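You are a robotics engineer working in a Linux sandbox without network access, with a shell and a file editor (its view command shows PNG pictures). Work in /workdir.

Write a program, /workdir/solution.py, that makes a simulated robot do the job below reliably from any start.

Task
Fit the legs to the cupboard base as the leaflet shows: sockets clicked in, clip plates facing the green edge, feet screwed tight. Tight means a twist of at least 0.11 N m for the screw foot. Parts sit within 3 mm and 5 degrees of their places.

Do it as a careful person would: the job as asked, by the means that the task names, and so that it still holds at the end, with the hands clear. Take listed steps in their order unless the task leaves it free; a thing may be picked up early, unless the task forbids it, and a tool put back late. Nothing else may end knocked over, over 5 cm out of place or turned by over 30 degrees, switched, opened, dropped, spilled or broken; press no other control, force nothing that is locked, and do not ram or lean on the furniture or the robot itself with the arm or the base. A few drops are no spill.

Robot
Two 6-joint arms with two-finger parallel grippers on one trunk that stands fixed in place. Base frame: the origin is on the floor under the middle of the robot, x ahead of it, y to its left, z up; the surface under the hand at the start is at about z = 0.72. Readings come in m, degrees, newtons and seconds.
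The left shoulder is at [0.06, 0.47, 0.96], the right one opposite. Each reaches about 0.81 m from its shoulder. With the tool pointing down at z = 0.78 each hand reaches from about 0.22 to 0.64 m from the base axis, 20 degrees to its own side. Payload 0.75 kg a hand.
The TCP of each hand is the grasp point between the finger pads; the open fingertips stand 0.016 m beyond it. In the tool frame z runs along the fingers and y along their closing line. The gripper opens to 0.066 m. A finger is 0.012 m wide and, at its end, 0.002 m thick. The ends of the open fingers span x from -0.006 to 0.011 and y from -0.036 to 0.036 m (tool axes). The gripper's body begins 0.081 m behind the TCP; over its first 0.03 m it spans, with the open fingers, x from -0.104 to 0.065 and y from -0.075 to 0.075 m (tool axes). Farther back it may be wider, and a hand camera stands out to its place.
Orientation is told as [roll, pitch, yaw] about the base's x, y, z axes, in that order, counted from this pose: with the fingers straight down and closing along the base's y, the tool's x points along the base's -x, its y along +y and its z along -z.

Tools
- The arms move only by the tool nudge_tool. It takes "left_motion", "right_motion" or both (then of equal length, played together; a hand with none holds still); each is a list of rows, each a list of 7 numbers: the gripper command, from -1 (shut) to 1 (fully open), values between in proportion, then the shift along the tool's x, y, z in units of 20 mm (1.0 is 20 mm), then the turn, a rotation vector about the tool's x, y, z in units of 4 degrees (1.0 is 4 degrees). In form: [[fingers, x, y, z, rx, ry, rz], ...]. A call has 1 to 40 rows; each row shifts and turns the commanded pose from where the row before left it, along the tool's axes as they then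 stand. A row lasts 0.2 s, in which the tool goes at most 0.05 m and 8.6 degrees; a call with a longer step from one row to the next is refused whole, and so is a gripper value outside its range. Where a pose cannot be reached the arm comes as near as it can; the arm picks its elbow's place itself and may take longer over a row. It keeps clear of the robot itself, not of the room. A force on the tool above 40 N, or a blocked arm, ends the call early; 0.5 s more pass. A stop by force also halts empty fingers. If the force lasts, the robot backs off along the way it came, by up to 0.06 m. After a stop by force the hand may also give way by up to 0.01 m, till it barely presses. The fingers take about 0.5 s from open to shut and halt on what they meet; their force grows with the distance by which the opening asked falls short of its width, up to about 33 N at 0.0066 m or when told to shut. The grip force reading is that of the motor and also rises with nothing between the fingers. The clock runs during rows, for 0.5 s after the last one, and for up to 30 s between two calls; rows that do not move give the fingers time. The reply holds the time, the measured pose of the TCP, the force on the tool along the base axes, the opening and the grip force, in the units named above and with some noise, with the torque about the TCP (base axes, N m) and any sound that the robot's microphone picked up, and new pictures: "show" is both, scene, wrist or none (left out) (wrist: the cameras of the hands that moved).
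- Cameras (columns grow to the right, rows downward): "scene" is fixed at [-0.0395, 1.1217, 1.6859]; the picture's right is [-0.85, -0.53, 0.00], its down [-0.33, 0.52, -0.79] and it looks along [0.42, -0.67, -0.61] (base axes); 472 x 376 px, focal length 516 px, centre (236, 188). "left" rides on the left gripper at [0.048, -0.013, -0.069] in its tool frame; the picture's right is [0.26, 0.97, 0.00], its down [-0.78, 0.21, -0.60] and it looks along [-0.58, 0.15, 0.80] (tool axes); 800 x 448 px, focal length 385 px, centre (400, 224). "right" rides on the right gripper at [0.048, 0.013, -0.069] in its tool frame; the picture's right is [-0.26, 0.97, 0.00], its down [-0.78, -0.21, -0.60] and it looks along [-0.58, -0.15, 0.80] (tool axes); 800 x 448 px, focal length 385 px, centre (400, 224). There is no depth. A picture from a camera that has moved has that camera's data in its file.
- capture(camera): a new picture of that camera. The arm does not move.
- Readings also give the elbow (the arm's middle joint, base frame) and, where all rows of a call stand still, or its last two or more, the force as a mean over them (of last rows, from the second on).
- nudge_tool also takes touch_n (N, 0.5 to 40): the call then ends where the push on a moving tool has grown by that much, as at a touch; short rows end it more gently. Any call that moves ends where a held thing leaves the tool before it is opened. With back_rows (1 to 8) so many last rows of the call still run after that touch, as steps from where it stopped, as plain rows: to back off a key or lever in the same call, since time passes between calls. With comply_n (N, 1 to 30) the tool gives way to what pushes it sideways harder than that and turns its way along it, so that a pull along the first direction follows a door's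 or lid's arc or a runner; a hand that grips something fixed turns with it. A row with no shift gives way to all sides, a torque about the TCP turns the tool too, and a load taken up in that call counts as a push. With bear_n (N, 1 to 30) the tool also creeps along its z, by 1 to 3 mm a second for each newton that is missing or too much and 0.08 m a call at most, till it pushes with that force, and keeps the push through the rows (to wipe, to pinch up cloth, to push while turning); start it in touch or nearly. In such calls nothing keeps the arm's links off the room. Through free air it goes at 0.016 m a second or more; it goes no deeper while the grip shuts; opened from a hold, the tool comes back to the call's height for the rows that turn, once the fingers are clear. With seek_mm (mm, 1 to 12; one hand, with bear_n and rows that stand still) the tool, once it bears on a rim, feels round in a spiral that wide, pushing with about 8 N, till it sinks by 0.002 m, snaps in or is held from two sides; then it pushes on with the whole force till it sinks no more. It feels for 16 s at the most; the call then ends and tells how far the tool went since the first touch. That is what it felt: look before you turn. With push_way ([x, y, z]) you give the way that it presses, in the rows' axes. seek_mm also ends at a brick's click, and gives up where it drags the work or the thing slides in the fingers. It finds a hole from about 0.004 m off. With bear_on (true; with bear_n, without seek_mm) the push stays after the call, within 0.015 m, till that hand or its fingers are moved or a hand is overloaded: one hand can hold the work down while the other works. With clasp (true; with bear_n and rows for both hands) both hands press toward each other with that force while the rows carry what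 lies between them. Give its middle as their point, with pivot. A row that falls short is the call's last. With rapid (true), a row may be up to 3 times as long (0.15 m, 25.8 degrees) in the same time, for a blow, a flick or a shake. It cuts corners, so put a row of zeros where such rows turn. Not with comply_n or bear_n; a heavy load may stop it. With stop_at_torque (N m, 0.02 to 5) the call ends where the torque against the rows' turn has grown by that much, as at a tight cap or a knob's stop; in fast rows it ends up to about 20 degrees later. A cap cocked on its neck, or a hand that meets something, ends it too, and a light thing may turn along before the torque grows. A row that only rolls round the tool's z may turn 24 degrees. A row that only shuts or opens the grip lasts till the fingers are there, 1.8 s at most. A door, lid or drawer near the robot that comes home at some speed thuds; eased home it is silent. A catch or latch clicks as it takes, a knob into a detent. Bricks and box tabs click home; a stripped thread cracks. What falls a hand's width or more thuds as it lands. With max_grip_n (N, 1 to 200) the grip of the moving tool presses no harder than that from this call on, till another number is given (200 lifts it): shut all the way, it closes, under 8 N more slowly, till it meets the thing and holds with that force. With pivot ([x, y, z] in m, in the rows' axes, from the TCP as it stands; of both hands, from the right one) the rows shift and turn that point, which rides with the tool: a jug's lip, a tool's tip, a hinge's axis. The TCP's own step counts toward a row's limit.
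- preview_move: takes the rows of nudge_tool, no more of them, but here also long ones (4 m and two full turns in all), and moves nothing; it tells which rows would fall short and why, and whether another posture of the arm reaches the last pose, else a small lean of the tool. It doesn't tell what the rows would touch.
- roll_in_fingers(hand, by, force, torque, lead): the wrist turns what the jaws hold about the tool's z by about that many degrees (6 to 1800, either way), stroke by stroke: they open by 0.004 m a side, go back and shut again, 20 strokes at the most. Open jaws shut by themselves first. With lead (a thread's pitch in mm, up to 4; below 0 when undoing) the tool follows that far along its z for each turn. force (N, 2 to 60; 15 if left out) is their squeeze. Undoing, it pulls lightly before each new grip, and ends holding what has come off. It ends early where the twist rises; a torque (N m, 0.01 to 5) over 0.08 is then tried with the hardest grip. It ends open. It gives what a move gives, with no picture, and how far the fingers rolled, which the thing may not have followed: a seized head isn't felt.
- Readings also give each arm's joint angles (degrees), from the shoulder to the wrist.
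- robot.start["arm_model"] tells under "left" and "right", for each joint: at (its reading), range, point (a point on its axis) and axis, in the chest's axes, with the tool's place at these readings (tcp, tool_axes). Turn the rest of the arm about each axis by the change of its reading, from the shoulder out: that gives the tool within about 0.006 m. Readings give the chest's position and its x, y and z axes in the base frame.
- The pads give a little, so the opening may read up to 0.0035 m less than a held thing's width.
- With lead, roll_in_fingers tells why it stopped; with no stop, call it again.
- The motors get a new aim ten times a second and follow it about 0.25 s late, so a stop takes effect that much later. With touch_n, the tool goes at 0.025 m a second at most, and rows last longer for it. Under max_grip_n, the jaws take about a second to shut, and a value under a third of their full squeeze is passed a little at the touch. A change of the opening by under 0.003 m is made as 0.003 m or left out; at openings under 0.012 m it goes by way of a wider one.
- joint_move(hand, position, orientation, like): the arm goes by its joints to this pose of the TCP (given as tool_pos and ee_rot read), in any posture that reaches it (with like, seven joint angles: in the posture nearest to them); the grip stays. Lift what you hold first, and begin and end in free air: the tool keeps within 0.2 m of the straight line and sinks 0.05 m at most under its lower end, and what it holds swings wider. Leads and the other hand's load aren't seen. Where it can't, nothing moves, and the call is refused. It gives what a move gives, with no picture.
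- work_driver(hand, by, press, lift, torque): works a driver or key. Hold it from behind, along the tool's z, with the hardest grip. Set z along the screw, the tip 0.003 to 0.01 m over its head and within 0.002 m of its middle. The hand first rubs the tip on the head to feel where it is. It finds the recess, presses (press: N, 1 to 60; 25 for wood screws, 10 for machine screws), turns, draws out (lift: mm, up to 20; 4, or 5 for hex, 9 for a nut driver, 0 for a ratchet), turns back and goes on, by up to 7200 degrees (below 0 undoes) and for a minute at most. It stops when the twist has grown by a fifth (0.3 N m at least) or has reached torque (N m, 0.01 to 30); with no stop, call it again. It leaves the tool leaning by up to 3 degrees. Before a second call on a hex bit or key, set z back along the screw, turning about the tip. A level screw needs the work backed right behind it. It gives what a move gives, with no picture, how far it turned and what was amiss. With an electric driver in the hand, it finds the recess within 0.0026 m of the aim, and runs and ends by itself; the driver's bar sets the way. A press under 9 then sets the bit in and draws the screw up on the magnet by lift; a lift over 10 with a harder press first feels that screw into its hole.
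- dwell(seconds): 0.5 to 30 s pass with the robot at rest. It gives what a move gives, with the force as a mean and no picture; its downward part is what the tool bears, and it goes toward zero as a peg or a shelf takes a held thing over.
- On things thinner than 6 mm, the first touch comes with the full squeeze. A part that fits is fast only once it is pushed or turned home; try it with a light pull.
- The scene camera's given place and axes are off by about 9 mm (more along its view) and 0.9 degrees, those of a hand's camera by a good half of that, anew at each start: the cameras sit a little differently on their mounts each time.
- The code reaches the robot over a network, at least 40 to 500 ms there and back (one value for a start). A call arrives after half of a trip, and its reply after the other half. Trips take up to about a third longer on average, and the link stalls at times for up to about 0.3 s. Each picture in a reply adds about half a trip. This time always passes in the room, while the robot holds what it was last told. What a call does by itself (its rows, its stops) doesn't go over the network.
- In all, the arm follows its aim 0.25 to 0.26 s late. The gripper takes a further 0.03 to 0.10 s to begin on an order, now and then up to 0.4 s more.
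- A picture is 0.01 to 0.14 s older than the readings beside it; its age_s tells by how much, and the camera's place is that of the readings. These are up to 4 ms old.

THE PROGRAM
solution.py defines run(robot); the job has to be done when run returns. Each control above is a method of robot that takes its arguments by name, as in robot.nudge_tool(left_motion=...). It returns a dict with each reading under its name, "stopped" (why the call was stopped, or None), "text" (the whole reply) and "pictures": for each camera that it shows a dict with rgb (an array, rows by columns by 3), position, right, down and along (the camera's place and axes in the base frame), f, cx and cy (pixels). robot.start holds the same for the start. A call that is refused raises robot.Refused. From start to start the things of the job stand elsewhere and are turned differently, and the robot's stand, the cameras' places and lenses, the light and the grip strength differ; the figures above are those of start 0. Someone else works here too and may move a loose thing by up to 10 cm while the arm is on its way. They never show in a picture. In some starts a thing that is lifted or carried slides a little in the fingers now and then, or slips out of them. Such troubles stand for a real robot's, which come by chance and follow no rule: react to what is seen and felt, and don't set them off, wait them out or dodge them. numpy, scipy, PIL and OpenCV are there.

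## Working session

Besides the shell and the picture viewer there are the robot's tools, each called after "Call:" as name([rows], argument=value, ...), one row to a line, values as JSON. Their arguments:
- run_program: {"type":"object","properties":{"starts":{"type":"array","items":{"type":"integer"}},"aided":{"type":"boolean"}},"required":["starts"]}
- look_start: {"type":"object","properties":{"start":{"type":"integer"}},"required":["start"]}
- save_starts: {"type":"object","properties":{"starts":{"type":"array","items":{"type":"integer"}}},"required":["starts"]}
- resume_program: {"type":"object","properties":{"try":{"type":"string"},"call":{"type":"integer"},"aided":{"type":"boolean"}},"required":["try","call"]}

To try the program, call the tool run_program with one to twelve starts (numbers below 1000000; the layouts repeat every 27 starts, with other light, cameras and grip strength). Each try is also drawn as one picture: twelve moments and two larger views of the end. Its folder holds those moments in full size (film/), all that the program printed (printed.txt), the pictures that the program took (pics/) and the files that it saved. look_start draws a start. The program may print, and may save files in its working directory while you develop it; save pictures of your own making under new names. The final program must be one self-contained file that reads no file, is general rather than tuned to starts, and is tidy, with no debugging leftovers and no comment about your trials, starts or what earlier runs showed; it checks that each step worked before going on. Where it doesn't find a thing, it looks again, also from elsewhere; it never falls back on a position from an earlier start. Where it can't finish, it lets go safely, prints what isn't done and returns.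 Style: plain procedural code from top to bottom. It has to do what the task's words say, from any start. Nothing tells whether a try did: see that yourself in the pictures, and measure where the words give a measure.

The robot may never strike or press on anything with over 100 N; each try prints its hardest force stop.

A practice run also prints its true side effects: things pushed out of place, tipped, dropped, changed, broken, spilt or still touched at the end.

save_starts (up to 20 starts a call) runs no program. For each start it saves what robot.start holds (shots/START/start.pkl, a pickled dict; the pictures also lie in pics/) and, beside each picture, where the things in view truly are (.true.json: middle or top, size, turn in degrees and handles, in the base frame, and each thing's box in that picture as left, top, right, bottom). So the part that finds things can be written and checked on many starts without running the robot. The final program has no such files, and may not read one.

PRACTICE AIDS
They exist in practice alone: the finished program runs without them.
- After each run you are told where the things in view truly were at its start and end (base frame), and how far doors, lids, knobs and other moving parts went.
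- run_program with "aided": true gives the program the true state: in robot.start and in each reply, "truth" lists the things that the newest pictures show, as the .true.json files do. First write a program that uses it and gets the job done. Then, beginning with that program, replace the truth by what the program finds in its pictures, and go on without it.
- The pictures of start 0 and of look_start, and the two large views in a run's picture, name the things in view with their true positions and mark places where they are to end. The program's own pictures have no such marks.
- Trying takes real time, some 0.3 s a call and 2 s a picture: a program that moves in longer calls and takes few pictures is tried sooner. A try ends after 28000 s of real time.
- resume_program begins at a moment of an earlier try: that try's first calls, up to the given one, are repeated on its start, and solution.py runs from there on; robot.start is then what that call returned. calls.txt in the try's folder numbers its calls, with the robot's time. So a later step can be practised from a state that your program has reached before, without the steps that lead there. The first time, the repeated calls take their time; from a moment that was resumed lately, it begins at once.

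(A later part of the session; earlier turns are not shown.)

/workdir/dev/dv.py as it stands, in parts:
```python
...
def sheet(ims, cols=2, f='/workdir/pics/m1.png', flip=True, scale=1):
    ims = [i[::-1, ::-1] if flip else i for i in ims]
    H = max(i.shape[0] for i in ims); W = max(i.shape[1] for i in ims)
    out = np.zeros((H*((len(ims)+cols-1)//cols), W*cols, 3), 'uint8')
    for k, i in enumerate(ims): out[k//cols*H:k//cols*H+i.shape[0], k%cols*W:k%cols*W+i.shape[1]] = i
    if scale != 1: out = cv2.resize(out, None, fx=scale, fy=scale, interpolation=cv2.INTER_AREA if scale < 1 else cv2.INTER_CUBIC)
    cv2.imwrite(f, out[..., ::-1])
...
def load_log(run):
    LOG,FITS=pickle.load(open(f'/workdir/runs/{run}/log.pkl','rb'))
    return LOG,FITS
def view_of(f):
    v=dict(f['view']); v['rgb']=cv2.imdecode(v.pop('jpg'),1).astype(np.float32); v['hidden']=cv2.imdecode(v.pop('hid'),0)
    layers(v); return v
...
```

```bash
cd /workdir && cat src/i_screw.py src/j_run.py; echo ------; cat dev/log.py dev/mk.sh dev/sm.sh dev/x3.py dev/dv.py
```

```text
# ---------------------------------------------------------------- screwing the feet

SCREWED_Z = PANEL_Z + 0.066
PITCH = 0.003
FOOT_RIM = 0.0425


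def stroke_tool(centre, toward, tilt):
    return shift(*centre) @ aimed(toward, tilt) @ shift(*-PAD)


def plan_strokes(job, part):
    """The hand, its tilt and its headings, 5 degrees apart, for the longest clockwise stroke round a foot."""
    maps, points = terrain(job, part), hand_points(FULL_OPENING)
    low = np.r_[HOLES[part["leg"]][:2], SCREWED_Z + FOOT_RIM]
    plans = []
    for hand, tilt in product(HANDS, np.arange(0, 66, 5) * DEG):
        arm = job[hand]
        toward, headings = heading(low - arm["model"][6:9]), []
        for way in (1, -1):
            for turn in np.arange(0, 121, 5) * DEG * way:
                tools = [stroke_tool(low + (0, 0, up), toward + turn, tilt) for up in (0, 0.012)]
                if max(strain(joints_for(arm["model"], tool)) for tool in tools) > 7 or crowding(maps, moved(tools[0], points)) > 2:
                    break
                headings.append(toward + turn)
        plans.append((len(headings) - tilt / (10 * DEG), hand, tilt, sorted(set(headings), reverse=True)))
    return max(plans, key=lambda plan: plan[0])[1:]


def screw_in(job, part):
    """Turn a foot down its thread stroke by stroke, watching it sink, and then on with a hard press till it is tight."""
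    hand, tilt, headings = plan_strokes(job, part)
    arm, hole = job[hand], HOLES[part["leg"]]
    if len(headings) < 4:
        return
    arm["grip"] = 1.0
    span, force, tightened, heights = headings[0] - headings[-1], 9.0, 0.0, []
    first = stroke_tool(moved(part["pose"], (0, 0, FOOT_RIM)), headings[0], tilt)
    if not travel(job, arm, in_reach(arm, shift(z=0.035) @ first), show="wrist"):
        return
    for _ in range(60):
        if "pictures" in job["reply"] and job["reply"]["pictures"]:
            if not sight_resting(job, [fresh_view(job, arm)], part):
                break
            heights.append(part["pose"][2, 3])
        rim = moved(part["pose"], (0, 0, FOOT_RIM))
        rim[:2] = (rim[:2] + hole[:2]) / 2
        tools = [stroke_tool(rim - (0, 0, PITCH * (headings[0] - toward) / (2 * np.pi)), toward, tilt) for toward in headings]
        if length(miss_of(arm, tools[0])) > 0.008:
            follow(job, arm, straight(arm, tools[0]), stride=0.008)
        settle(job, arm, tools[0], within=1.5 * MM, tries=2)
        set_fingers(job, arm, 0)
        if not 0.042 < arm["opening"] < 0.054:
            break
        down = heights[-1] < SCREWED_Z + 1.5 * MM
        path = [in_reach(arm, tool) for tool in tools]
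        error = resting_error(arm, path[0], SHOULDER_DOWN)
        drive(job, arm, aims_along(arm, path[:1] + path, 0.02, error, (0, 0, -(22 if down else force)))[0])
        ease(job, arm)
        tightened += span * down
        if tightened > 400 * DEG:
            part["fast"] = True
            break
        set_fingers(job, arm, FULL_OPENING)
        follow(job, arm, path[::-1], show="wrist")
    arm["held"] = np.eye(4)
    draw_back(job, arm, FULL_OPENING)
    if not sight_resting(job, [fresh_view(job, arm)], part):
        find_again(job, arm, part)


# ---------------------------------------------------------------- the job

LEGS = ("back right", "back left", "front right", "front left")
STEPS = [(kind, leg) for kind in COUNTS for leg in range(4 - COUNTS[kind], 4)]


def get_bearings(job):
    """Find the panel with both cameras, then the parts."""
    views = []
    for hand in HANDS[::-1]:
        seen = find_panel(job, job[hand])
        if not seen:
            return False
        views += seen
    search(job, views=views)
    return True


def fit_one(job, kind, leg):
    for _ in range(12):
        part = on_leg(job, kind, leg)
        if part is None:
            bring(job, kind, leg)
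        elif part["fast"]:
            return True
        elif kind == "foot":
            screw_in(job, part)
        else:
            press_again(job, part)
    return False


def run(robot):
    job = {"robot": robot, "reply": robot.start, "parts": [], **{hand: new_arm(robot.start, hand) for hand in HANDS}}
    if get_bearings(job):
        for kind, leg in STEPS:
            if not fit_one(job, kind, leg):
                break
    for hand in HANDS:
        park(job, job[hand])
------


# ---- development logging (not part of the final program)
import pickle, time, sys, traceback
np.set_printoptions(suppress=True, linewidth=250, precision=1)
LOG=[]; FITS=[]; TR={'yb':None,'things':[]}; KN={'leg tube':'tube','leg socket':'socket','screw foot':'foot','plinth clip':'clip'}
HALF={'socket':(0,0,.021),'tube':(0,0,.0425),'foot':(0,0,.023),'clip':(.0065,0,.013)}
def say(*a):
    with open('say.txt','a') as f: print(*a,file=f)
def chain(n=2):
    f=sys._getframe(n); out=[]
    while f and f.f_code.co_name not in ('run','fit_one'):
        if not f.f_code.co_name.startswith(('w_','<')) and f.f_code.co_name not in ('drive','follow','send'): out.append(f.f_code.co_name)
        f=f.f_back
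    return '<'.join(out[:3])
def note_truth(r):
    if r.get('truth'):
        for t in r['truth']:
            if 'panel' in t['name'] and TR['yb'] is None: TR['yb']=t['centre'][1]; TR['xb']=t['centre'][0]
        if TR['yb'] is not None: TR['things']=[(KN[t['name']],np.array(t['centre'])-[TR['xb'],TR['yb'],0],t['yaw'],t['tilt']) for t in r['truth'] if t['name'] in KN]
def true_of(kind,T):
    c=moved(T,HALF[kind]); ts=[t for t in TR['things'] if t[0]==kind]
    if not ts: return ''
    t=min(ts,key=lambda t:length(t[1]-c))
    return f"TRUE {(t[1]*1e3).round().astype(int)} tilt {t[3]} yaw {t[2]} err {(c-t[1])*1e3}"+(f" dyaw {wrapped(heading(T[:3,0])-(t[2]-90)*DEG)/DEG:.0f}" if kind=='clip' else '')
def wrap(name):
    def deco(w):
        old=globals()[name]; globals()[name]=lambda *a,**k: w(old,*a,**k)
    return deco
@wrap('send')
def w_send(old,job,arm,rows,**o):
    q0=arm['q'].copy(); r=old(job,arm,rows,**o); h=arm['hand']; note_truth(r); c=chain(3)
    ex=[l[:150] for l in r['text'].split('\n') if not l.startswith(('t:','left_','right_','chest','left joints','right joints'))]
    LOG.append(dict({k:v for k,v in r.items() if k not in('pictures','text')},mount=arm['mount'],hand=h,tag=c,model=arm['model'].copy(),q=arm['q'].copy(),aim=None,n=len(rows),ex=ex))
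    say(f"#{len(LOG)} {c} {h[0]} t{r['t']:.0f} n{len(rows)}",moved(tool_of(arm),PAD)*1e3,'q',(arm['q']/DEG).round().astype(int),'F',np.round(r[h+'_wrist_force']).astype(int),'w%.1f'%(r[h+'_grip_width']*1e3),*(['low',arm['part']['pose'][:3,3]*1e3] if arm['part'] else []),r['stopped'] or '',ex or '')
    if DEV.get('states') and 'show' in o and c.startswith(('draw_back','travel<look')): pickle.dump({k:v for k,v in job.items() if k not in('robot','reply','bare')},open(f'state{len(LOG)}.pkl','wb'))
    return r
@wrap('drive')
def w_drive(old,job,arm,aims,*a,**o):
    r=old(job,arm,aims,*a,**o)
    if LOG: LOG[-1]['aim']=arm['aim'].copy()
    return r
@wrap('fit_part')
def w_fit_part(old,views,kind,T,*a,**k):
    f=old(views,kind,T,*a,**k); TR.setdefault('fits',[]).append(f); return f
@wrap('sight_part')
def w_sight_part(old,job,views,part,starts,spread,frame=None,*a,**k):
    T0=part['pose'].copy(); TR['fits']=[]; ok=old(job,views,part,starts,spread,frame,*a,**k); c=chain(3)
    f=([f for f in TR['fits'] if f['pose'] is part['pose']] or [max(TR['fits'],key=lambda f:f['worth'])])[0]
    mv=np.r_[(moved(f['pose'],HALF[part['kind']])-moved(T0,HALF[part['kind']]))*1e3,to_step(f['pose']@inverse(T0))[3:]/DEG]
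    if 'search' not in c or not ok:
        say(f"  see {c} {part['kind']} leg {part['leg']} {'ok' if ok else 'FAILED'} worth {f['worth']:.2f} {f['on_edge']}/{f['in_sight']} moved",mv,f"lean {lean(f['pose'])/DEG:.1f}",true_of(part['kind'],f['pose']))
    if len(views)==1:
        v=views[0]; FITS.append(dict(call=len(LOG),tag=c,kind=part['kind'],leg=part['leg'],before=T0,after=f['pose'],ok=ok,worth=f['worth'],spread=spread,frame=frame,starts=starts,truth=list(TR['things']),parts=[dict(p) for p in job['parts'] if p is not part],
            view=dict({k:v[k] for k in('camera','f','centre','q','opening','hand')},jpg=cv2.imencode('.jpg',v['rgb'],[1,96,cv2.IMWRITE_JPEG_SAMPLING_FACTOR,cv2.IMWRITE_JPEG_SAMPLING_FACTOR_444])[1],hid=cv2.imencode('.png',v['hidden'])[1])))
    return ok
@wrap('plan_move')
def w_plan_move(old,job,kind,goal):
    t0=time.process_time(); p=old(job,kind,goal)
    say('PLAN',kind,goal[:2,3]*1e3,'cpu %.1f'%(time.process_time()-t0),*([p['hand'],'cost %.1f'%p['cost'],'tilt %.0f'%(np.arccos(np.clip(-p['grasp'][2,2],-1,1))/DEG),'from',middle(p['part'])*1e3,'relay',None if p['relay'] is None else p['relay'][:2,3]*1e3] if p else ['NONE']))
    return p
@wrap('search')
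def w_search(old,job,near=None,views=()):
    say('SEARCH',chain(3),None if near is None else near*1e3); ok=old(job,near,views)
    say('FOUND',ok,*[f"{p['kind'][0]}{(middle(p)*1e3).round().astype(int)}{lean(p['pose'])/DEG:.0f}" for p in job['parts'] if p['leg'] is None]); return ok
@wrap('plan_strokes')
def w_plan_strokes(old,job,part):
    p=old(job,part); say('STROKES',part['leg'],p[0],'tilt %.0f'%(p[1]/DEG),'span',5*len(p[2])-5); return p
@wrap('fit_one')
def w_fit_one(old,job,kind,leg):
    if (kind,leg)==DEV.get('until'): return False
    say('STEP',kind,leg); pickle.dump({k:v for k,v in job.items() if k not in('robot','reply','bare')},open(f'state{len(LOG)}.pkl','wb')); say('  state',len(LOG))
    ok=old(job,kind,leg); say('DONE' if ok else 'GAVE UP',kind,leg); return ok
def resumed(robot,run,n,yb):
    job=pickle.load(open(f'/workdir/runs/{run}/state{n}.pkl','rb')); job['robot']=robot; job['reply']=robot.start; TR['yb']=yb; TR['xb']=.54
    note_reply(job,robot.start); note_truth(robot.start); return job
def tells(leg):
    say('   TRUE',*[f"{t[0]}{(t[1]*1e3).round().astype(int)} yaw {t[2]} tilt {t[3]};" for t in TR['things'] if length(t[1][:2]-HOLES[leg][:2])<.03])
DEV={}
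_run=run
def run(robot):
    note_truth(robot.start)
    try: DEV.get('main',_run)(robot)
    except Exception: say(traceback.format_exc()); print(traceback.format_exc()[-600:])
    finally: pickle.dump((LOG,FITS),open('log.pkl','wb'))
#!/bin/bash
# usage: mk.sh [extra python lines or files]
cd /workdir; cat src/[a-w]_*.py dev/log.py > solution.py
for a in "$@"; do if [ -f "$a" ]; then cat "$a" >> solution.py; else echo "$a" >> solution.py; fi; done
python -c "import ast;ast.parse(open('solution.py').read())" && python -m pyflakes solution.py 2>/dev/null | head
#!/bin/bash
# summary of a run: sm.sh run [from-pattern] [to-pattern]
sed -n "/${2:-STEP}/,/${3:-ZZZ}/p" /workdir/runs/$1/say.txt | grep -E "see |PLAN|SEARCH|FOUND|snap|GAVE|reach|STROKES|STEP|Error|thud|left the|stopped|crack" | sed -E 's/ +/ /g; s/sight_resting<//; s/<bring//; s/ leg None//; s/hover_over<//; s/ yaw [-0-9.]+ err/ err/; s/ cpu [0-9.]+//' | cut -c1-${4:-190}
def sync(job,arm):
    T=shift(*SHOULDERS[arm['hand']])@forward(arm['aim']); rot=Rotation.from_matrix((T@FINGERS_DOWN)[:3,:3]).as_euler('xyz',degrees=True)
    q0=arm['q'].copy(); t0=job['reply']['t']
    r=job['robot'].joint_move(hand=arm['hand'],position=T[:3,3].tolist(),orientation=rot.tolist(),like=job['reply'][arm['hand']+'_joint angles']); note_reply(job,r); say('SYNC moved',((arm['q']-q0)/DEG).round(2).tolist(),r['t']-t0)
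def main(robot):
    job=resumed(robot,'015_start2',112,.01); leg=3
    part=on_leg(job,'foot',leg); arm=job['left']; R=job['right']; hole=HOLES[leg]; toward=heading(hole-arm['model'][6:9])
    rim=np.r_[hole[:2],SCREWED_Z+.042]
    def tool(a,z=0): return shift(*rim)@shift(z=z)@aimed(toward+a*DEG,0)@shift(*-PAD)
    def probe(tag):
        home=in_reach(arm,tool(45,.06)); follow(job,arm,straight(arm,tool(45,.06))); out=[]
        for s in (1,-1):
            drive(job,arm,[home+s*2*DEG,home+s*2*DEG,home,home]); out.append((arm['q']-home)/DEG)
        say('PROBE',tag,np.mean(out,axis=0).round(2).tolist())
    def down(a):
        follow(job,arm,straight(arm,tool(a,.03))); settle(job,arm,tool(a,.03),within=2*MM,tries=2); follow(job,arm,straight(arm,tool(a)),stride=.008); settle(job,arm,tool(a),within=1.2*MM,tries=3)
    probe('first'); sync(job,arm); arm['play'][:]=0; probe('synced')
    down(45)
    for _ in range(4): set_fingers(job,arm,0); set_fingers(job,arm,.066)
    probe('grips'); down(45)
    for _ in range(4):
        set_fingers(job,arm,0); drive(job,arm,row_steps(arm['aim'],arm['q']-resting_error(arm,arm['q'],SHOULDER_DOWN)+push_offsets(arm,arm['q'],(0,0,-7)),.02)); ease(job,arm); set_fingers(job,arm,.066)
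    probe('pushes'); sync(job,arm)
    follow(job,arm,straight(arm,tool(45,.12)))
    grip=shift(*hole[:2],.832)@aimed(15*DEG,80*DEG)@shift(*-PAD); R['grip']=grip_for(.06)
    say('Q',in_reach(R,grip)/DEG,in_reach(R,grip@shift(z=-.05))/DEG)
    follow(job,R,[in_reach(R,shift(z=.1)@grip@shift(z=-.06))]); follow(job,R,straight(R,grip@shift(z=-.06))); settle(job,R,grip@shift(z=-.06),within=2*MM)
    follow(job,R,straight(R,grip),stride=.008); settle(job,R,grip,within=1.2*MM); set_fingers(job,R,0,show='both'); tells(leg)
    a=(195*DEG-toward)/DEG-360+30; say('A',a)
    rim[2]+=.003; down(a); set_fingers(job,arm,0,show='both'); tells(leg)
    def turn(b):
        aim=arm['aim'].copy(); aim[5]+=b*DEG
        drive(job,arm,row_steps(arm['aim'],aim,.02),show='wrist'); m1=job['reply']['left_moment'][2]; ts={t[0]:t for t in TR['things'] if length(t[1][:2]-hole[:2])<.03}
        drive(job,arm,[aim]*5)
        say('TURN',b,'M',m1,job['reply']['left_moment'][2],'dq5 %.2f'%((arm['q']-arm['aim'])[5]/DEG),'q5 %.1f'%(arm['q'][5]/DEG),*[f"{k} {ts[k][2]}" for k in ('foot','tube') if k in ts],'rel',(ts['foot'][2]-ts['tube'][2])%360 if 'tube' in ts and 'foot' in ts else '')
    for b in (-1,-1,-1,-2,-3,-4,-6,-8,-10,-10,6,6,6,5,5,5,4,4,4,4,4,4,4,4,4,6,6,6,6,6,8,8,8,8): turn(b)
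DEV['main']=main
import sys, glob, pickle, json, time
_src = ''.join(open(f).read() for f in sorted(glob.glob('/workdir/src/[a-w]_*.py')))
exec(compile(_src, 'src', 'exec'))
from scipy.optimize import least_squares
np.set_printoptions(suppress=True, linewidth=220, precision=3)
def read_tool(l, h): return shift(*SHOULDERS[h]) @ forward(read_joints(l, h))
def draw(view, at, col, im=None):
    im = np.clip(view['rgb'],0,255).astype('uint8').copy() if im is None else im
    for u in at:
        if abs(u).max() < 3000: cv2.circle(im, tuple(np.round(u*8).astype(int)), 5, col, -1, cv2.LINE_AA, 3)
    return im
def sheet(ims, cols=2, f='/workdir/pics/m1.png', flip=True, scale=1):
    ims = [i[::-1, ::-1] if flip else i for i in ims]
    H = max(i.shape[0] for i in ims); W = max(i.shape[1] for i in ims)
    out = np.zeros((H*((len(ims)+cols-1)//cols), W*cols, 3), 'uint8')
    for k, i in enumerate(ims): out[k//cols*H:k//cols*H+i.shape[0], k%cols*W:k%cols*W+i.shape[1]] = i
    if scale != 1: out = cv2.resize(out, None, fx=scale, fy=scale, interpolation=cv2.INTER_AREA if scale < 1 else cv2.INTER_CUBIC)
    cv2.imwrite(f, out[..., ::-1])
def offline_cal(L, h, yb, tags=('panel',)):
    """calibrate one arm from logged pictures, the panel's place being known"""
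    mount = np.mean([to_step(inverse(read_tool(l, h)) @ picture_pose(l['pictures'][h])) for l in L if h in l['pictures'] and h+'_ee_rot' in l], axis=0); mount = from_step(mount)
    m0 = np.zeros(18); m0[6:9] = SHOULDERS[h] - [0.54, yb, 0]
    sig = np.r_[np.full(6, .06), .003, .003, .002, np.full(3, .005), np.full(3, .01), np.full(3, .001)]
    m = m0.copy(); obs = []
    for rep in range(2):
      obs = []
      for l in L:
        if l.get('tag') not in tags or h not in l['pictures'] or h+'_ee_rot' not in l: continue
        q = read_joints(l, h); best = None
        for a, b in ([(0, 0)] if (obs or rep) else [(a, b) for a in (-4, 0, 4) for b in (-4, 0, 4)]):
            C = true_camera(m, mount, q) @ from_step([0, 0, 0, a*DEG, b*DEG, 0]); v = new_view(l['pictures'][h], C)
            v['hidden'] = cv2.dilate((v['rgb'].max(2) < 0).astype('uint8'), np.ones((5, 5)))
            f = fit([v], C, inverse(C), panel_outline, spread_of(.01, .05), (24, 16, 10, 6, 3, 2, 2) if not rep else (6, 3, 2, 2))
            if best is None or f['on_edge'] > best['on_edge']: best = f; best['C'] = inverse(f['pose']) @ C
        if best['on_edge'] < 120: continue
        W = np.linalg.cholesky(np.linalg.inv(np.linalg.inv(best['known']+np.eye(6)) + spread_of(.0003, .0007))).T
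        obs.append((q, best['C'], W))
        def res(x): return np.concatenate([W @ to_step(inverse(C) @ true_camera(x, mount, q)) for q, C, W in obs] + [(x-m0)/sig])
        if not rep: m = least_squares(res, m, x_scale=sig).x
      s = least_squares(res, m, x_scale=sig, loss='soft_l1'); m = s.x
    print(h, len(obs), 'chi', np.sqrt(np.mean(s.fun[:-18]**2)).round(2), np.degrees(m[:6]).round(1), ((m[6:12]-m0[6:12])*1e3).round(1), np.degrees(m[12:]).round(2))
    return m, mount
def layers(v):
    rgb=v['rgb'].astype(np.float32)
    for n,l in {"rgb": rgb, "grey": rgb.mean(axis=2), "blue": rgb[..., 2], "tone": 2 * rgb.max(axis=2) - rgb.min(axis=2)}.items(): v[n]=np.minimum(l+.5,255).astype('uint8')
def load_survey(s, run='012'):
    S=pickle.load(open(f'/workdir/runs/{run}_start{s}/survey.pkl','rb'))
    for v in S['views']:
        v['rgb']=v['raw']; layers(v)
    K={'leg tube':'tube','leg socket':'socket','screw foot':'foot','plinth clip':'clip'}
    S['things']=[(K[t['name']],np.array(t['centre'])-[.54,S['yb'],0],t['yaw'],t['tilt']) for t in S['truth'] if t['name'] in K]
    return S
def recal(s):
    import os
    f=f'/workdir/dev/cache/{s}.pkl'; S=load_survey(s)
    if os.path.exists(f): S.update(pickle.load(open(f,'rb')))
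    else:
        for h in HANDS:
            arm=S[h]; views=[v for v in S['views'] if v['hand']==h]
            if len(views)<10: continue
            arm['model']=arm['guess'].copy(); arm['sightings']=[]; arm.pop('fingers'); calibrate(arm,views[:8])
            for v in views[8:]: sight({'parts':[]},arm,v)
            print(h[0],np.array([x['misfit'] for x in arm['sightings']]).round().astype(int),end=' ')
        os.makedirs('/workdir/dev/cache',exist_ok=True); pickle.dump({h:S[h] for h in HANDS},open(f,'wb'))
    for v in S['views']: renew(S[v['hand']],v)
    return S
HALF={'socket':.021,'tube':.0425,'foot':.023}
ALL=(0,1,3,4,5,8,12,18,22,23,24,26)
def load_log(run):
    LOG,FITS=pickle.load(open(f'/workdir/runs/{run}/log.pkl','rb'))
    return LOG,FITS
def view_of(f):
    v=dict(f['view']); v['rgb']=cv2.imdecode(v.pop('jpg'),1).astype(np.float32); v['hidden']=cv2.imdecode(v.pop('hid'),0)
    layers(v); return v
def overlay(f,gamma=.7,T=None,panel=True):
    v=view_of(f); im=np.ascontiguousarray((255*(v['rgb']/255)**gamma).astype('uint8'))
    ol=clip_outline if f['kind']=='clip' else partial(round_outline,f['kind'])
    for P,col in ((f['before'],(0,120,255)),(f['after'] if T is None else T,(255,0,0))):
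        draw(v,pixels(v,moved(inverse(v['camera'])@P,ol(v,P)[0])),col,im)
    if panel: draw(v,pixels(v,moved(inverse(v['camera']),panel_outline(v,np.eye(4))[0])),(0,200,0),im)
    im=np.ascontiguousarray(im[::-1,::-1]); cv2.putText(im,f"#{f['call']} {f['tag'][:30]} {f['worth']:.2f}",(5,15),0,.5,(255,0,255)); return im
```

View /workdir/start0/pics/000_scene.png

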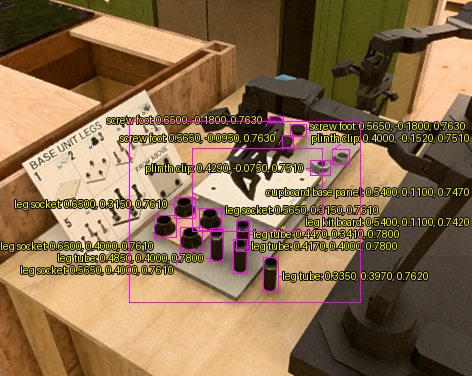

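```bash
cd /workdir && ls runs/014_start2 runs/015_start2 | head -60; ls pics | head -50; cat dev/x1.py; dev/sm.sh 014_start2 | head -70
```

```text
runs/014_start2:
calls.txt
film
film.png
log.pkl
pics
printed.txt
say.txt
solution.py
state106.pkl
state129.pkl
state147.pkl
state163.pkl
state183.pkl
state201.pkl
state217.pkl
state232.pkl
state262.pkl
state33.pkl
state83.pkl

runs/015_start2:
calls.txt
film
film.png
log.pkl
pics
printed.txt
say.txt
solution.py
state112.pkl
m1.png
m2.png
def main(robot):
    job=resumed(robot,'014_start2',262,.01); leg=3
    for _ in range(3):
        if on_leg(job,'foot',leg) is None: bring(job,'foot',leg)
    part=on_leg(job,'foot',leg); arm=job['left']; hole=HOLES[leg]; toward=heading(hole-arm['model'][6:9])
    arm['grip']=1.; rim=np.r_[hole[:2],part['pose'][2,3]+.041]
    def tool(a,z=0): return shift(*rim)@shift(z=z)@aimed(toward+a*DEG,0)@shift(*-PAD)
    travel(job,arm,in_reach(arm,tool(90,.03)),show='wrist'); tells(leg)
    def stroke(force,a0,a1,pieces=1):
        follow(job,arm,straight(arm,tool(a0)),stride=.008); settle(job,arm,tool(a0),within=1.2*MM,tries=2); set_fingers(job,arm,0)
        error=resting_error(arm,arm['q'],SHOULDER_DOWN); say('FORCE',force)
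        for b0,b1 in zip(np.linspace(a0,a1,pieces+1),np.linspace(a0,a1,pieces+1)[1:]):
            path=[in_reach(arm,tool(a)) for a in np.linspace(b0,b1,2+int(abs(b1-b0)/6.5))]
            aims=[q-error+push_offsets(arm,q,force) for q in path]
            drive(job,arm,row_steps(arm['aim'],aims[0],.02)+aims[1:],show='wrist'); say('   M',job['reply']['left_moment'],'dq',((arm['q']-arm['aim'])/DEG).round(2).tolist()); tells(leg)
        ease(job,arm); set_fingers(job,arm,.066); follow(job,arm,[in_reach(arm,tool(a)) for a in np.linspace(a1,a0,8)])
    for i in range(7):
        stroke((0,0,-7),90,-90); rim[2]=max(rim[2]-.0015,SCREWED_Z+.041)
    out=np.r_[np.cos(toward),np.sin(toward),0]
    stroke((0,0,-7),90,-90,2)
    stroke((0,0,-20),45,-45,3)
    stroke(out*4+(0,0,-7),45,-45,3)
    stroke(out*8+(0,0,-7),45,-45,3)
    pickle.dump({k:v for k,v in job.items() if k not in('robot','reply','bare')},open(f'state{len(LOG)}.pkl','wb'))
DEV['main']=main
STEP socket 0
PLAN socket [ 96. -88.] left cost 5.0 tilt 5 from [ 25.3 289.4 761. ] relay [-40. 50.]
 see take_hold socket ok worth 0.99 225/227 moved [ 0.2 0. 0.8 0.5 -0.4 -1.4] lean 0.0 TRUE [ 25 290 761] tilt 0 err [ 0.6 -0.6 0.9]
 see sight_held<set_down socket ok worth 0.93 328/352 moved [-0.1 0.3 0.2 -0.1 -0.1 -0.2] lean 0.5 TRUE [-39 52 807] tilt 0 err [ 0.6 -0.7 -0.3]
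 see let_go<set_down socket ok worth 1.00 230/231 moved [-0.1 0. -0.6 -0.4 0.4 0.1] lean 0.1 TRUE [-39 51 777] tilt 0 err [ 1. -0.2 -0.6]
PLAN socket [ 96. -88.] right cost -2.1 tilt 35 from [-38. 50.8 776.4] relay None
 see take_hold socket ok worth 0.83 196/203 moved [-1.1 1.3 0.3 -0.2 0.2 -0.4] lean 0.2 TRUE [-39 51 777] tilt 0 err [-0.1 1.1 -0.2]
 see find_again<take_hold socket ok worth 0.94 168/174 moved [ 0.9 -1. 0.2 0.1 0.2 -0.5] lean 0.4 TRUE [-39 51 777] tilt 0 err [ 0.8 0.1 -0. ]
PLAN socket [ 96. -88.] right cost 1.0 tilt 35 from [-38.2 51.1 777. ] relay None
 see take_hold socket ok worth 0.96 197/206 moved [-0.6 0.7 -0.2 -0.1 -0.3 0.3] lean 0.2 TRUE [-39 51 777] tilt 0 err [ 0.2 0.8 -0.3]
 see sight_held<put_on_leg socket ok worth 0.73 224/290 moved [ 0.4 0.4 0.4 0.5 0.2 -0.1] lean 0.8 TRUE [ 96 -88 807] tilt 1 err [-0.2 -0.4 -2. ]
 see sight_held<put_on_leg socket ok worth 0.75 224/292 moved [-0.2 -0.1 0.4 -1.6 1.7 -0. ] lean 2.5 TRUE [ 96 -88 791] tilt 2 err [-0.8 -0.4 -1.4]
#80 press_home<put_on_leg r t196 n2 [ 95.7 -87.1 778.3] q [36 62 47 -6 34 10] F [-8 -6 24] w37.7 low [ 93.8 -87.7 743.3] ['heard: snap']
 see let_go<put_on_leg socket leg 0 ok worth 0.93 162/175 moved [ 0.6 -0.2 -1.1 -0.2 -0.3 1.9] lean 0.6 TRUE [ 96 -89 767] tilt 0 err [-1.1 0.6 -1.1]
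STEP socket 1
PLAN socket [96. 88.] left cost 1.1 tilt 35 from [110.1 204.6 761.2] relay None
 see take_hold socket ok worth 0.90 181/202 moved [ 0.9 0.3 0.8 0.3 -0. -0.4] lean 0.3 TRUE [110 205 761] tilt 0 err [ 1. -0.1 1. ]
 see sight_held<put_on_leg socket ok worth 0.92 297/321 moved [-0.4 0.4 -0. -0.4 -0.7 0.2] lean 0.5 TRUE [ 95 89 805] tilt 1 err [0.7 0.6 1. ]
#103 press_home<put_on_leg l t239 n1 [ 95.8 89.2 778.4] q [-34 62 47 5 39 -5] F [-5 7 29] w37.7 low [ 95.9 89.3 746.5] ['heard: snap']
 see let_go<put_on_leg socket leg 1 ok worth 0.97 194/199 moved [ 0.3 -0.6 0.4 -0.4 -0.7 -0.7] lean 0.1 TRUE [ 96 88 767] tilt 1 err [ 0.2 -0.1 0.4]
STEP socket 2
PLAN socket [-96. -88.] left cost 0.8 tilt 25 from [109.8 289.5 760.9] relay None
 see take_hold socket ok worth 0.99 206/208 moved [0.5 0.6 1. 0.3 0.2 0.4] lean 0.3 TRUE [110 290 761] tilt 0 err [0.2 0.1 0.9]
 see sight_held<put_on_leg socket ok worth 0.89 240/265 moved [ 0.1 0.2 0.5 -0.1 -0.2 -0.1] lean 1.1 TRUE [-93 -86 808] tilt 1 err [ 1. -0.7 -1. ]
#126 press_home<put_on_leg l t276 n1 [-96.3 -85.9 777.6] q [-56 65 38 4 55 -6] F [-4 10 27] w38.0 low [-95.4 -86.6 745.8] ['heard: snap']
 see let_go<put_on_leg socket leg 2 ok worth 0.98 200/205 moved [ 0. -0.5 -0.9 0. -0.5 0.4] lean 0.2 TRUE [-96 -88 767] tilt 0 err [ 0.5 -0.4 -0.9]
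STEP socket 3
PLAN socket [-96. 88.] left cost 0.0 tilt 0 from [ 25.7 204.8 760.7] relay None
 see take_hold socket ok worth 1.00 244/245 moved [-0.9 0.1 0.4 0.4 -1.1 0.2] lean 0.0 TRUE [ 25 205 761] tilt 0 err [-0.3 -0.1 0.2]
 see sight_held<put_on_leg socket ok worth 0.91 313/344 moved [-0. 0.5 0.5 -0.2 -0.2 -0. ] lean 0.1 TRUE [-97 91 805] tilt 0 err [ 0.3 -0.4 0.3]
#144 press_home<put_on_leg l t307 n1 [-96.2 88.9 778.7] q [-44 50 65 2 67 -3] F [-4 4 20] w38.9 low [-95.3 88.7 745.6] ['heard: snap']
 see let_go<put_on_leg socket leg 3 ok worth 0.98 234/238 moved [-0. -0.3 -0.9 -0. 0. -0.5] lean 0.2 TRUE [-96 88 767] tilt 0 err [ 0.4 0.1 -0.9]
STEP tube 0
PLAN tube [ 94.9 -88.5] right cost 1.2 tilt 35 from [-213.2 106.6 762.3] relay None
 see take_hold tube ok worth 0.96 240/249 moved [-1. 2.5 2.8 0.5 0.2 0.8] lean 0.4 TRUE [-213 107 762] tilt 0 err [-1.2 2.1 3.1]
 see sight_held<put_on_leg tube ok worth 0.68 228/318 moved [-0.5 0.2 1.1 0.4 0.4 -0. ] lean 1.4 TRUE [ 94 -87 862] tilt 1 err [ 0.1 0.5 -0.7]
 see let_go<put_on_leg tube leg 0 ok worth 0.94 191/200 moved [ 0.6 0.2 0.1 -0.3 0.2 1.5] lean 0.1 TRUE [ 95 -88 804] tilt 0 err [ 0.7 -0. -1.4]
STEP tube 1
PLAN tube [96.2 87.9] left cost 1.4 tilt 30 from [-189.9 8.2 762.1] relay None
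 see take_hold tube ok worth 0.93 171/180 moved [ 0.7 -1.5 -0.7 0.3 0.2 2.5] lean 0.5 TRUE [-190 9 762] tilt 0 err [ 0.7 -2.3 -0.6]
 see sight_held<put_on_leg tube ok worth 0.85 328/375 moved [-0.5 0.7 0.7 0.3 0.9 -0. ] lean 0.4 TRUE [ 96 89 873] tilt 1 err [ 0.9 -0. 0.4]
 see let_go<put_on_leg tube leg 1 ok worth 0.93 225/229 moved [-0.1 -0.5 1.2 0.2 0. 2.5] lean 0.1 TRUE [ 96 88 804] tilt 0 err [ 0.5 -0.6 -0.3]
STEP tube 2
PLAN tube [-95.5 -88.3] left cost 1.1 tilt 25 from [-44.1 346.2 781.2] relay None
 see take_hold tube ok worth 0.94 263/270 moved [ 0.3 -0.1 -0.2 -0.3 -0.4 1.8] lean 0.2 TRUE [-44 347 780] tilt 0 err [ 0.1 -0.9 1. ]
 see sight_held<put_on_leg tube ok worth 0.86 314/334 moved [0. 0.4 0.7 0.1 0.1 0. ] lean 1.3 TRUE [-90 -86 879] tilt 1 err [ 0.8 -0.9 -0.9]
 see let_go<put_on_leg tube leg 2 ok worth 0.90 192/205 moved [-0.4 0.3 -0.7 0.2 -0.1 -0.4] lean 0.4 TRUE [-96 -88 804] tilt 0 err [ 1.4 -1.2 -2.2]
STEP tube 3
PLAN tube [-95.7 88.2] left cost 0.0 tilt 0 from [-125.9 293.5 780.4] relay None
 see take_hold tube ok worth 0.91 250/269 moved [-0.9 0. 0.5 -0.3 0.2 0.1] lean 0.2 TRUE [-126 294 780] tilt 0 err [-0.8 -0.5 0.9]
 see sight_held<put_on_leg tube ok worth 0.95 297/311 moved [ 1.2 -0.7 0.2 -0.7 0.1 0. ] lean 0.2 TRUE [-95 90 857] tilt 0 err [-0.3 -0.1 0.1]
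 see let_go<put_on_leg tube leg 3 ok worth 1.00 132/132 moved [-0.1 -0.5 0.1 0.5 -0.1 -0.2] lean 0.6 TRUE [-95 88 803] tilt 0 err [-0. -0.3 -0.4]
STEP clip 2
PLAN clip [-94.5 -89.3] right cost 0.6 tilt 0 from [-154.3 -271. 746.4] relay None
 see take_hold clip ok worth 0.79 212/270 moved [-1.7 0.4 1.3 1. 1.1 -0.2] lean 1.8 TRUE [-159 -265 751] tilt 0 err [-0.9 -0.5 0.8] dyaw 1
 see sight_held<put_on_leg clip ok worth 0.51 117/228 moved [ 0.8 0.3 -3. 0.2 -3.7 1.2] lean 4.1 TRUE [-101 -90 887] tilt 3 err [ 0.7 -0.5 -0.4] dyaw 0
 see let_go<put_on_leg clip leg 2 ok worth 0.48 124/257 moved [ 0.1 -0.1 -1.8 0.1 0.2 0.1] lean 0.5 TRUE [-101 -88 801] tilt 0 err [ 0. -0.5 -1.8] dyaw 0
STEP clip 3
PLAN clip [-95. 87.9] left cost 5.2 tilt 20 from [-189.2 -80.5 728.9] relay None
 see take_hold clip ok worth 0.72 212/296 moved [-2.6 0.5 2.6 1.1 1.5 -0.4] lean 1.3 TRUE [-195 -77 733] tilt 0 err [-2.1 0.7 2.4] dyaw -0
 see sight_held<put_on_leg clip ok worth 0.58 183/315 moved [-0.1 -0.4 -1.6 0. 0.1 0.5] lean 0.4 TRUE [-98 91 881] tilt 1 err [-2.2 -1.7 1.6] dyaw 0
 see sight_held<put_on_leg clip ok worth 0.56 139/249 moved [ 0. -0.1 0.5 -1. 1.5 -0.4] lean 1.9 TRUE [-99 88 871] tilt 1 err [-2.6 -1.4 1.6] dyaw -1
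 see sight_held<put_on_leg clip ok worth 0.51 131/256 moved [ 0.6 0.4 -0.5 0.5 0.7 0.9] lean 0.6 TRUE [-98 88 870] tilt 0 err [-1.9 -1.3 1.2] dyaw 1
 see sight_held<put_on_leg clip ok worth 0.50 125/251 moved [-0.1 -0.1 0.3 -0.3 1.1 0.1] lean 1.1 TRUE [-97 88 870] tilt 1 err [-2.6 -1.7 1.3] dyaw 1
 see let_go<put_on_leg clip leg 3 ok worth 0.56 155/276 moved [ 0.1 0.1 1.5 0.1 0.2 -0.5] lean 0.3 TRUE [-101 89 801] tilt 0 err [-1.5 -1.2 1.5] dyaw 0
STEP foot 0
PLAN foot [ 95.7 -88. ] right cost 1.1 tilt 35 from [ 109.8 -205.2 762. ] relay None
 see take_hold foot ok worth 0.93 85/91 moved [ 0.5 0.4 -2. 1. -0.1 0.5] lean 1.3 TRUE [ 110 -205 763] tilt 0 err [ 0.3 0.3 -2.9]
 see sight_held<put_on_leg foot FAILED worth 0.27 106/184 moved [-0.1 -0.5 1.3 0.4 -1.6 -0.2] lean 2.6 TRUE [ 95 -87 912] tilt 0 err [ 0.9 -1.4 -0.3]
 see let_go<put_on_leg foot leg 0 ok worth 0.79 81/102 moved [-0.2 -0.3 -0.5 0.2 -0.2 0.8] lean 0.2 TRUE [ 95 -88 854] tilt 0 err [ 0.5 -0.4 -0.5]
```

```bash
cd /workdir && grep -n -E "^#(6[6-9]|7[0-9]|8[0-2]) " runs/014_start4/say.txt | sed -E 's/ +/ /g' | cut -c1-200; echo; sed -n '/^#443 /,/^#452 /p' runs/014_start0/say.txt | sed -E 's/ +/ /g' | cut -c1-220
```

```text
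77:#66 draw_back<let_go<put_on_leg r t161 n7 [ 79.3 -96.4 839.1] q [26 52 51 2 60 -4] F [ 9 4 -3] w59.8 
83:#67 travel<park<travel r t167 n18 [-280.8 -383. 978.2] q [ -1 -28 131 0 78 -1] F [4 1 2] w59.8 
84:#68 travel<take_hold<bring l t172 n19 [ 40.7 335.8 821.5] q [ -7 61 48 -51 86 110] F [-13 2 1] w60.5 
86:#69 take_hold<bring l t173 n6 [ 29.1 300.4 789. ] q [-11 62 52 -52 80 112] F [4 0 0] w60.5 
87:#70 take_hold<bring l t175 n3 [ 28.1 292.4 782.8] q [-12 63 52 -52 78 112] F [-7 3 3] w60.5 
88:#71 settle<take_hold<bring l t176 n1 [ 27.3 291.9 782.9] q [-12 63 52 -52 78 112] F [-10 2 2] w60.5 
89:#72 settle<take_hold<bring l t176 n1 [ 25.7 292.7 779.2] q [-12 64 51 -52 79 112] F [-12 2 3] w60.5 
90:#73 set_fingers<take_hold<bring l t178 n1 [ 25.9 292.7 779.2] q [-12 64 51 -52 79 112] F [-11 1 3] w38.1 
91:#74 carry_to<bring l t180 n6 [ 21.5 294.5 783. ] q [-11 63 53 -52 79 111] F [ 28 -10 -19] w38.1 low [ 19.3 291.5 744. ] 
92:#75 travel<hover_over<put_on_leg l t181 n24 [ 7.3 297.2 797.4] q [-11 62 51 -52 85 103] F [-6 0 0] w38.1 low [ -0.1 294.9 759. ] stopped in row 5 (left hand): the arm was blocked; the commanded pos
93:#76 travel<hover_over<set_down l t189 n33 [-35.7 3.8 821.4] q [-56 59 51 40 31 -56] F [ 2 -3 2] w38.1 low [-33. 2.4 782.3] ['stops so far: 1']
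95:#77 carry_to<set_down<set_aside l t190 n4 [-33.5 3.6 798.4] q [-56 62 51 40 28 -57] F [-6 9 4] w38.1 low [-30.6 2.4 758.4] ['stops so far: 1']
96:#78 carry_to<set_down<set_aside l t192 n2 [-33.2 3.1 796. ] q [-56 62 51 41 27 -59] F [-5 7 3] w38.1 low [-30.2 1.6 756. ] ['stops so far: 1']
97:#79 ease<draw_back<let_go l t192 n2 [-33.7 3.5 796. ] q [-56 62 51 40 27 -58] F [ 7 -10 0] w38.1 low [-30.9 2. 756.1] ['stops so far: 1']
98:#80 set_fingers<draw_back<let_go l t194 n1 [-33.8 3.2 796.2] q [-56 62 51 40 27 -58] F [ 1 -2 1] w60.1 ['stops so far: 1']
99:#81 draw_back<let_go<set_down l t196 n7 [-73.7 30.6 834.7] q [-57 48 71 49 24 -69] F [ 6 -9 -3] w60.1 ['stops so far: 1']
102:#82 travel<take_hold<bring l t199 n2 [-74.7 30.9 832.6] q [-58 49 70 53 27 -72] F [-4 9 2] w60.1 ['stops so far: 1']

#443 ease<draw_back<let_go l t950 n3 [-101.4 214.9 772.9] q [ -8 59 66 -26 104 150] F [1 0 2] w45.4 low [-102.1 218. 734.8] 
#444 set_fingers<draw_back<let_go l t951 n1 [-103. 215.8 771.9] q [ -9 59 66 -26 104 150] F [0 0 2] w65.9 
#445 draw_back<let_go<set_down l t953 n7 [-71. 240.1 788.2] q [ -6 68 46 -26 120 145] F [-13 2 4] w65.9 
 see sight_resting<let_go<set_down foot leg None FAILED worth 0.34 85/175 moved [ 2.7 4.3 2.4 -2.1 -3.1 2.2] lean 2.9 TRUE [-102 219 761] tilt 0 yaw 84.0 err [4.9 2.8 2.3]
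#446 travel<look<find_again l t959 n22 [-209.4 294.5 889. ] q [-10 -6 131 -6 54 49] F [ 6 -1 0] w65.9 
#447 travel<look<find_again l t962 n13 [-215.5 187. 890.4] q [-39 0 123 11 55 -50] F [-4 4 1] w65.9 
 see sight_resting<find_again<let_go foot leg None ok worth 0.82 115/141 moved [-2.9 1.4 0.2 -0.5 -2.4 -0.2] lean 3.5 TRUE [-102 219 761] tilt 0 yaw 84.0 err [-0.7 0. 0.1]
PLAN foot [ 96.6 -88.7] cpu 0.2 left cost 2.7 tilt 45 from [-102.7 219. 761.1] relay None
#448 travel<take_hold<bring l t965 n11 [-69.2 216.8 799.2] q [-18 63 46 -2 115 -4] F [-14 4 2] w65.9 
 see sight_resting<take_hold<bring foot leg None ok worth 0.97 156/160 moved [ 0.7 -0.1 -0.7 -0.5 -2.3 -0.7] lean 1.2 TRUE [-102 219 761] tilt 0 yaw 84.0 err [-0. -0.1 -0.6]
#449 take_hold<bring l t967 n4 [-108.3 223.2 779.5] q [-19 62 56 -3 113 -3] F [12 -5 -4] w65.9 
#450 take_hold<bring l t968 n2 [-118.2 226.4 771.4] q [-19 61 60 -3 110 -3] F [11 -4 -5] w65.9 
#451 ease<draw_back<take_hold l t969 n3 [-122.2 230.1 775. ] q [-19 61 60 -2 112 -3] F [10 -3 8] w65.9 
#452 set_fingers<draw_back<take_hold l t970 n1 [-122.3 230.2 775. ] q [-19 61 60 -2 112 -3] F [10 -3 8] w65.9 
```

```bash
cd /workdir && cat dev/ov.py dev/ov2.py; grep -n "see.*clip" runs/014_start2/say.txt | cut -c1-60; python - <<'E'
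import sys; sys.path.insert(0,'dev')
from dv import *
L,F=load_log('014_start2')
fs=[f for f in F if f['kind']=='clip']
print([(f['call'],f['tag'][:22]) for f in fs])
ims=[]
for f in fs:
    if 'let_go' in f['tag'] or f is fs[1] or f is fs[4]:
        v=view_of(f); ims.append(np.ascontiguousarray((255*(v['rgb']/255)**.8).astype('uint8')))
sheet(ims,2)
E
```

```text
import sys
from dv import *
ims=[]
for a in sys.argv[1:]:
    if not a.isdigit(): LOG,FITS=load_log(a); continue
    ims.append(overlay([f for f in FITS if f['call']==int(a)][0]))
sheet(ims,flip=False)
import sys
from dv import *
ims=[]
for a in sys.argv[1:]:
    if not a.isdigit(): LOG,FITS=load_log(a); continue
    f=[f for f in FITS if f['call']==int(a)][0]; v=hiding(view_of(f),f['parts']); k=f['kind']
    r=fit_part([v],k,f['before'],f['spread'],(16,10,5,3,2),f['frame']); T=r['pose']
    im=np.ascontiguousarray((255*(v['rgb']/255)**.6).astype('uint8'))
    p,o,s=(clip_outline if k=='clip' else partial(round_outline,k))(v,T); at=pixels(v,moved(inverse(v['camera'])@T,p)); keep=inside(v,at)&(sample(v['hidden'],at)==0)
    off,st=find_edges(v['blue' if k=='clip' else 'tone'],at[keep],o[keep],s[keep],2); good=(st>4)&(abs(off)<1)
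    HW=int(__import__("os").environ.get("HW",130)); c=np.clip(pixels(v,moved(inverse(v['camera'])@T,MIDDLES[k])).astype(int),(HW,HW),(800-HW,448-HW))
    im=cv2.resize(im[c[1]-HW:c[1]+HW,c[0]-HW:c[0]+HW],None,fx=2,fy=2,interpolation=cv2.INTER_CUBIC); at=(at-(c-HW))*2+.5
    draw(v,at[keep][good],(0,255,0),im); draw(v,at[keep][~good],(255,0,0),im)
    im=np.ascontiguousarray(im[::-1,::-1]); cv2.putText(im,f"#{a} {r['worth']:.2f}",(5,15),0,.5,(255,0,255)); ims.append(im)
sheet(ims,3,flip=False)
289:  see sight_resting<take_hold<bring clip leg None ok wor
295:  see sight_held<hover_over<put_on_leg clip leg None ok 
304:  see sight_resting<let_go<put_on_leg clip leg 2 ok wort
311:  see sight_resting<take_hold<bring clip leg None ok wor
318:  see sight_held<hover_over<put_on_leg clip leg None ok 
325:  see sight_held<put_on_leg<bring clip leg None ok worth
329:  see sight_held<put_on_leg<bring clip leg None ok worth
334:  see sight_held<put_on_leg<bring clip leg None ok worth
344:  see sight_resting<let_go<put_on_leg clip leg 3 ok wort
[(219, 'sight_resting<take_hol'), (224, 'sight_held<hover_over<'), (232, 'sight_resting<let_go<p'), (234, 'sight_resting<take_hol'), (240, 'sight_held<hover_over<'), (246, 'sight_held<put_on_leg<'), (249, 'sight_held<put_on_leg<'), (253, 'sight_held<put_on_leg<'), (262, 'sight_resting<let_go<p')]
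```

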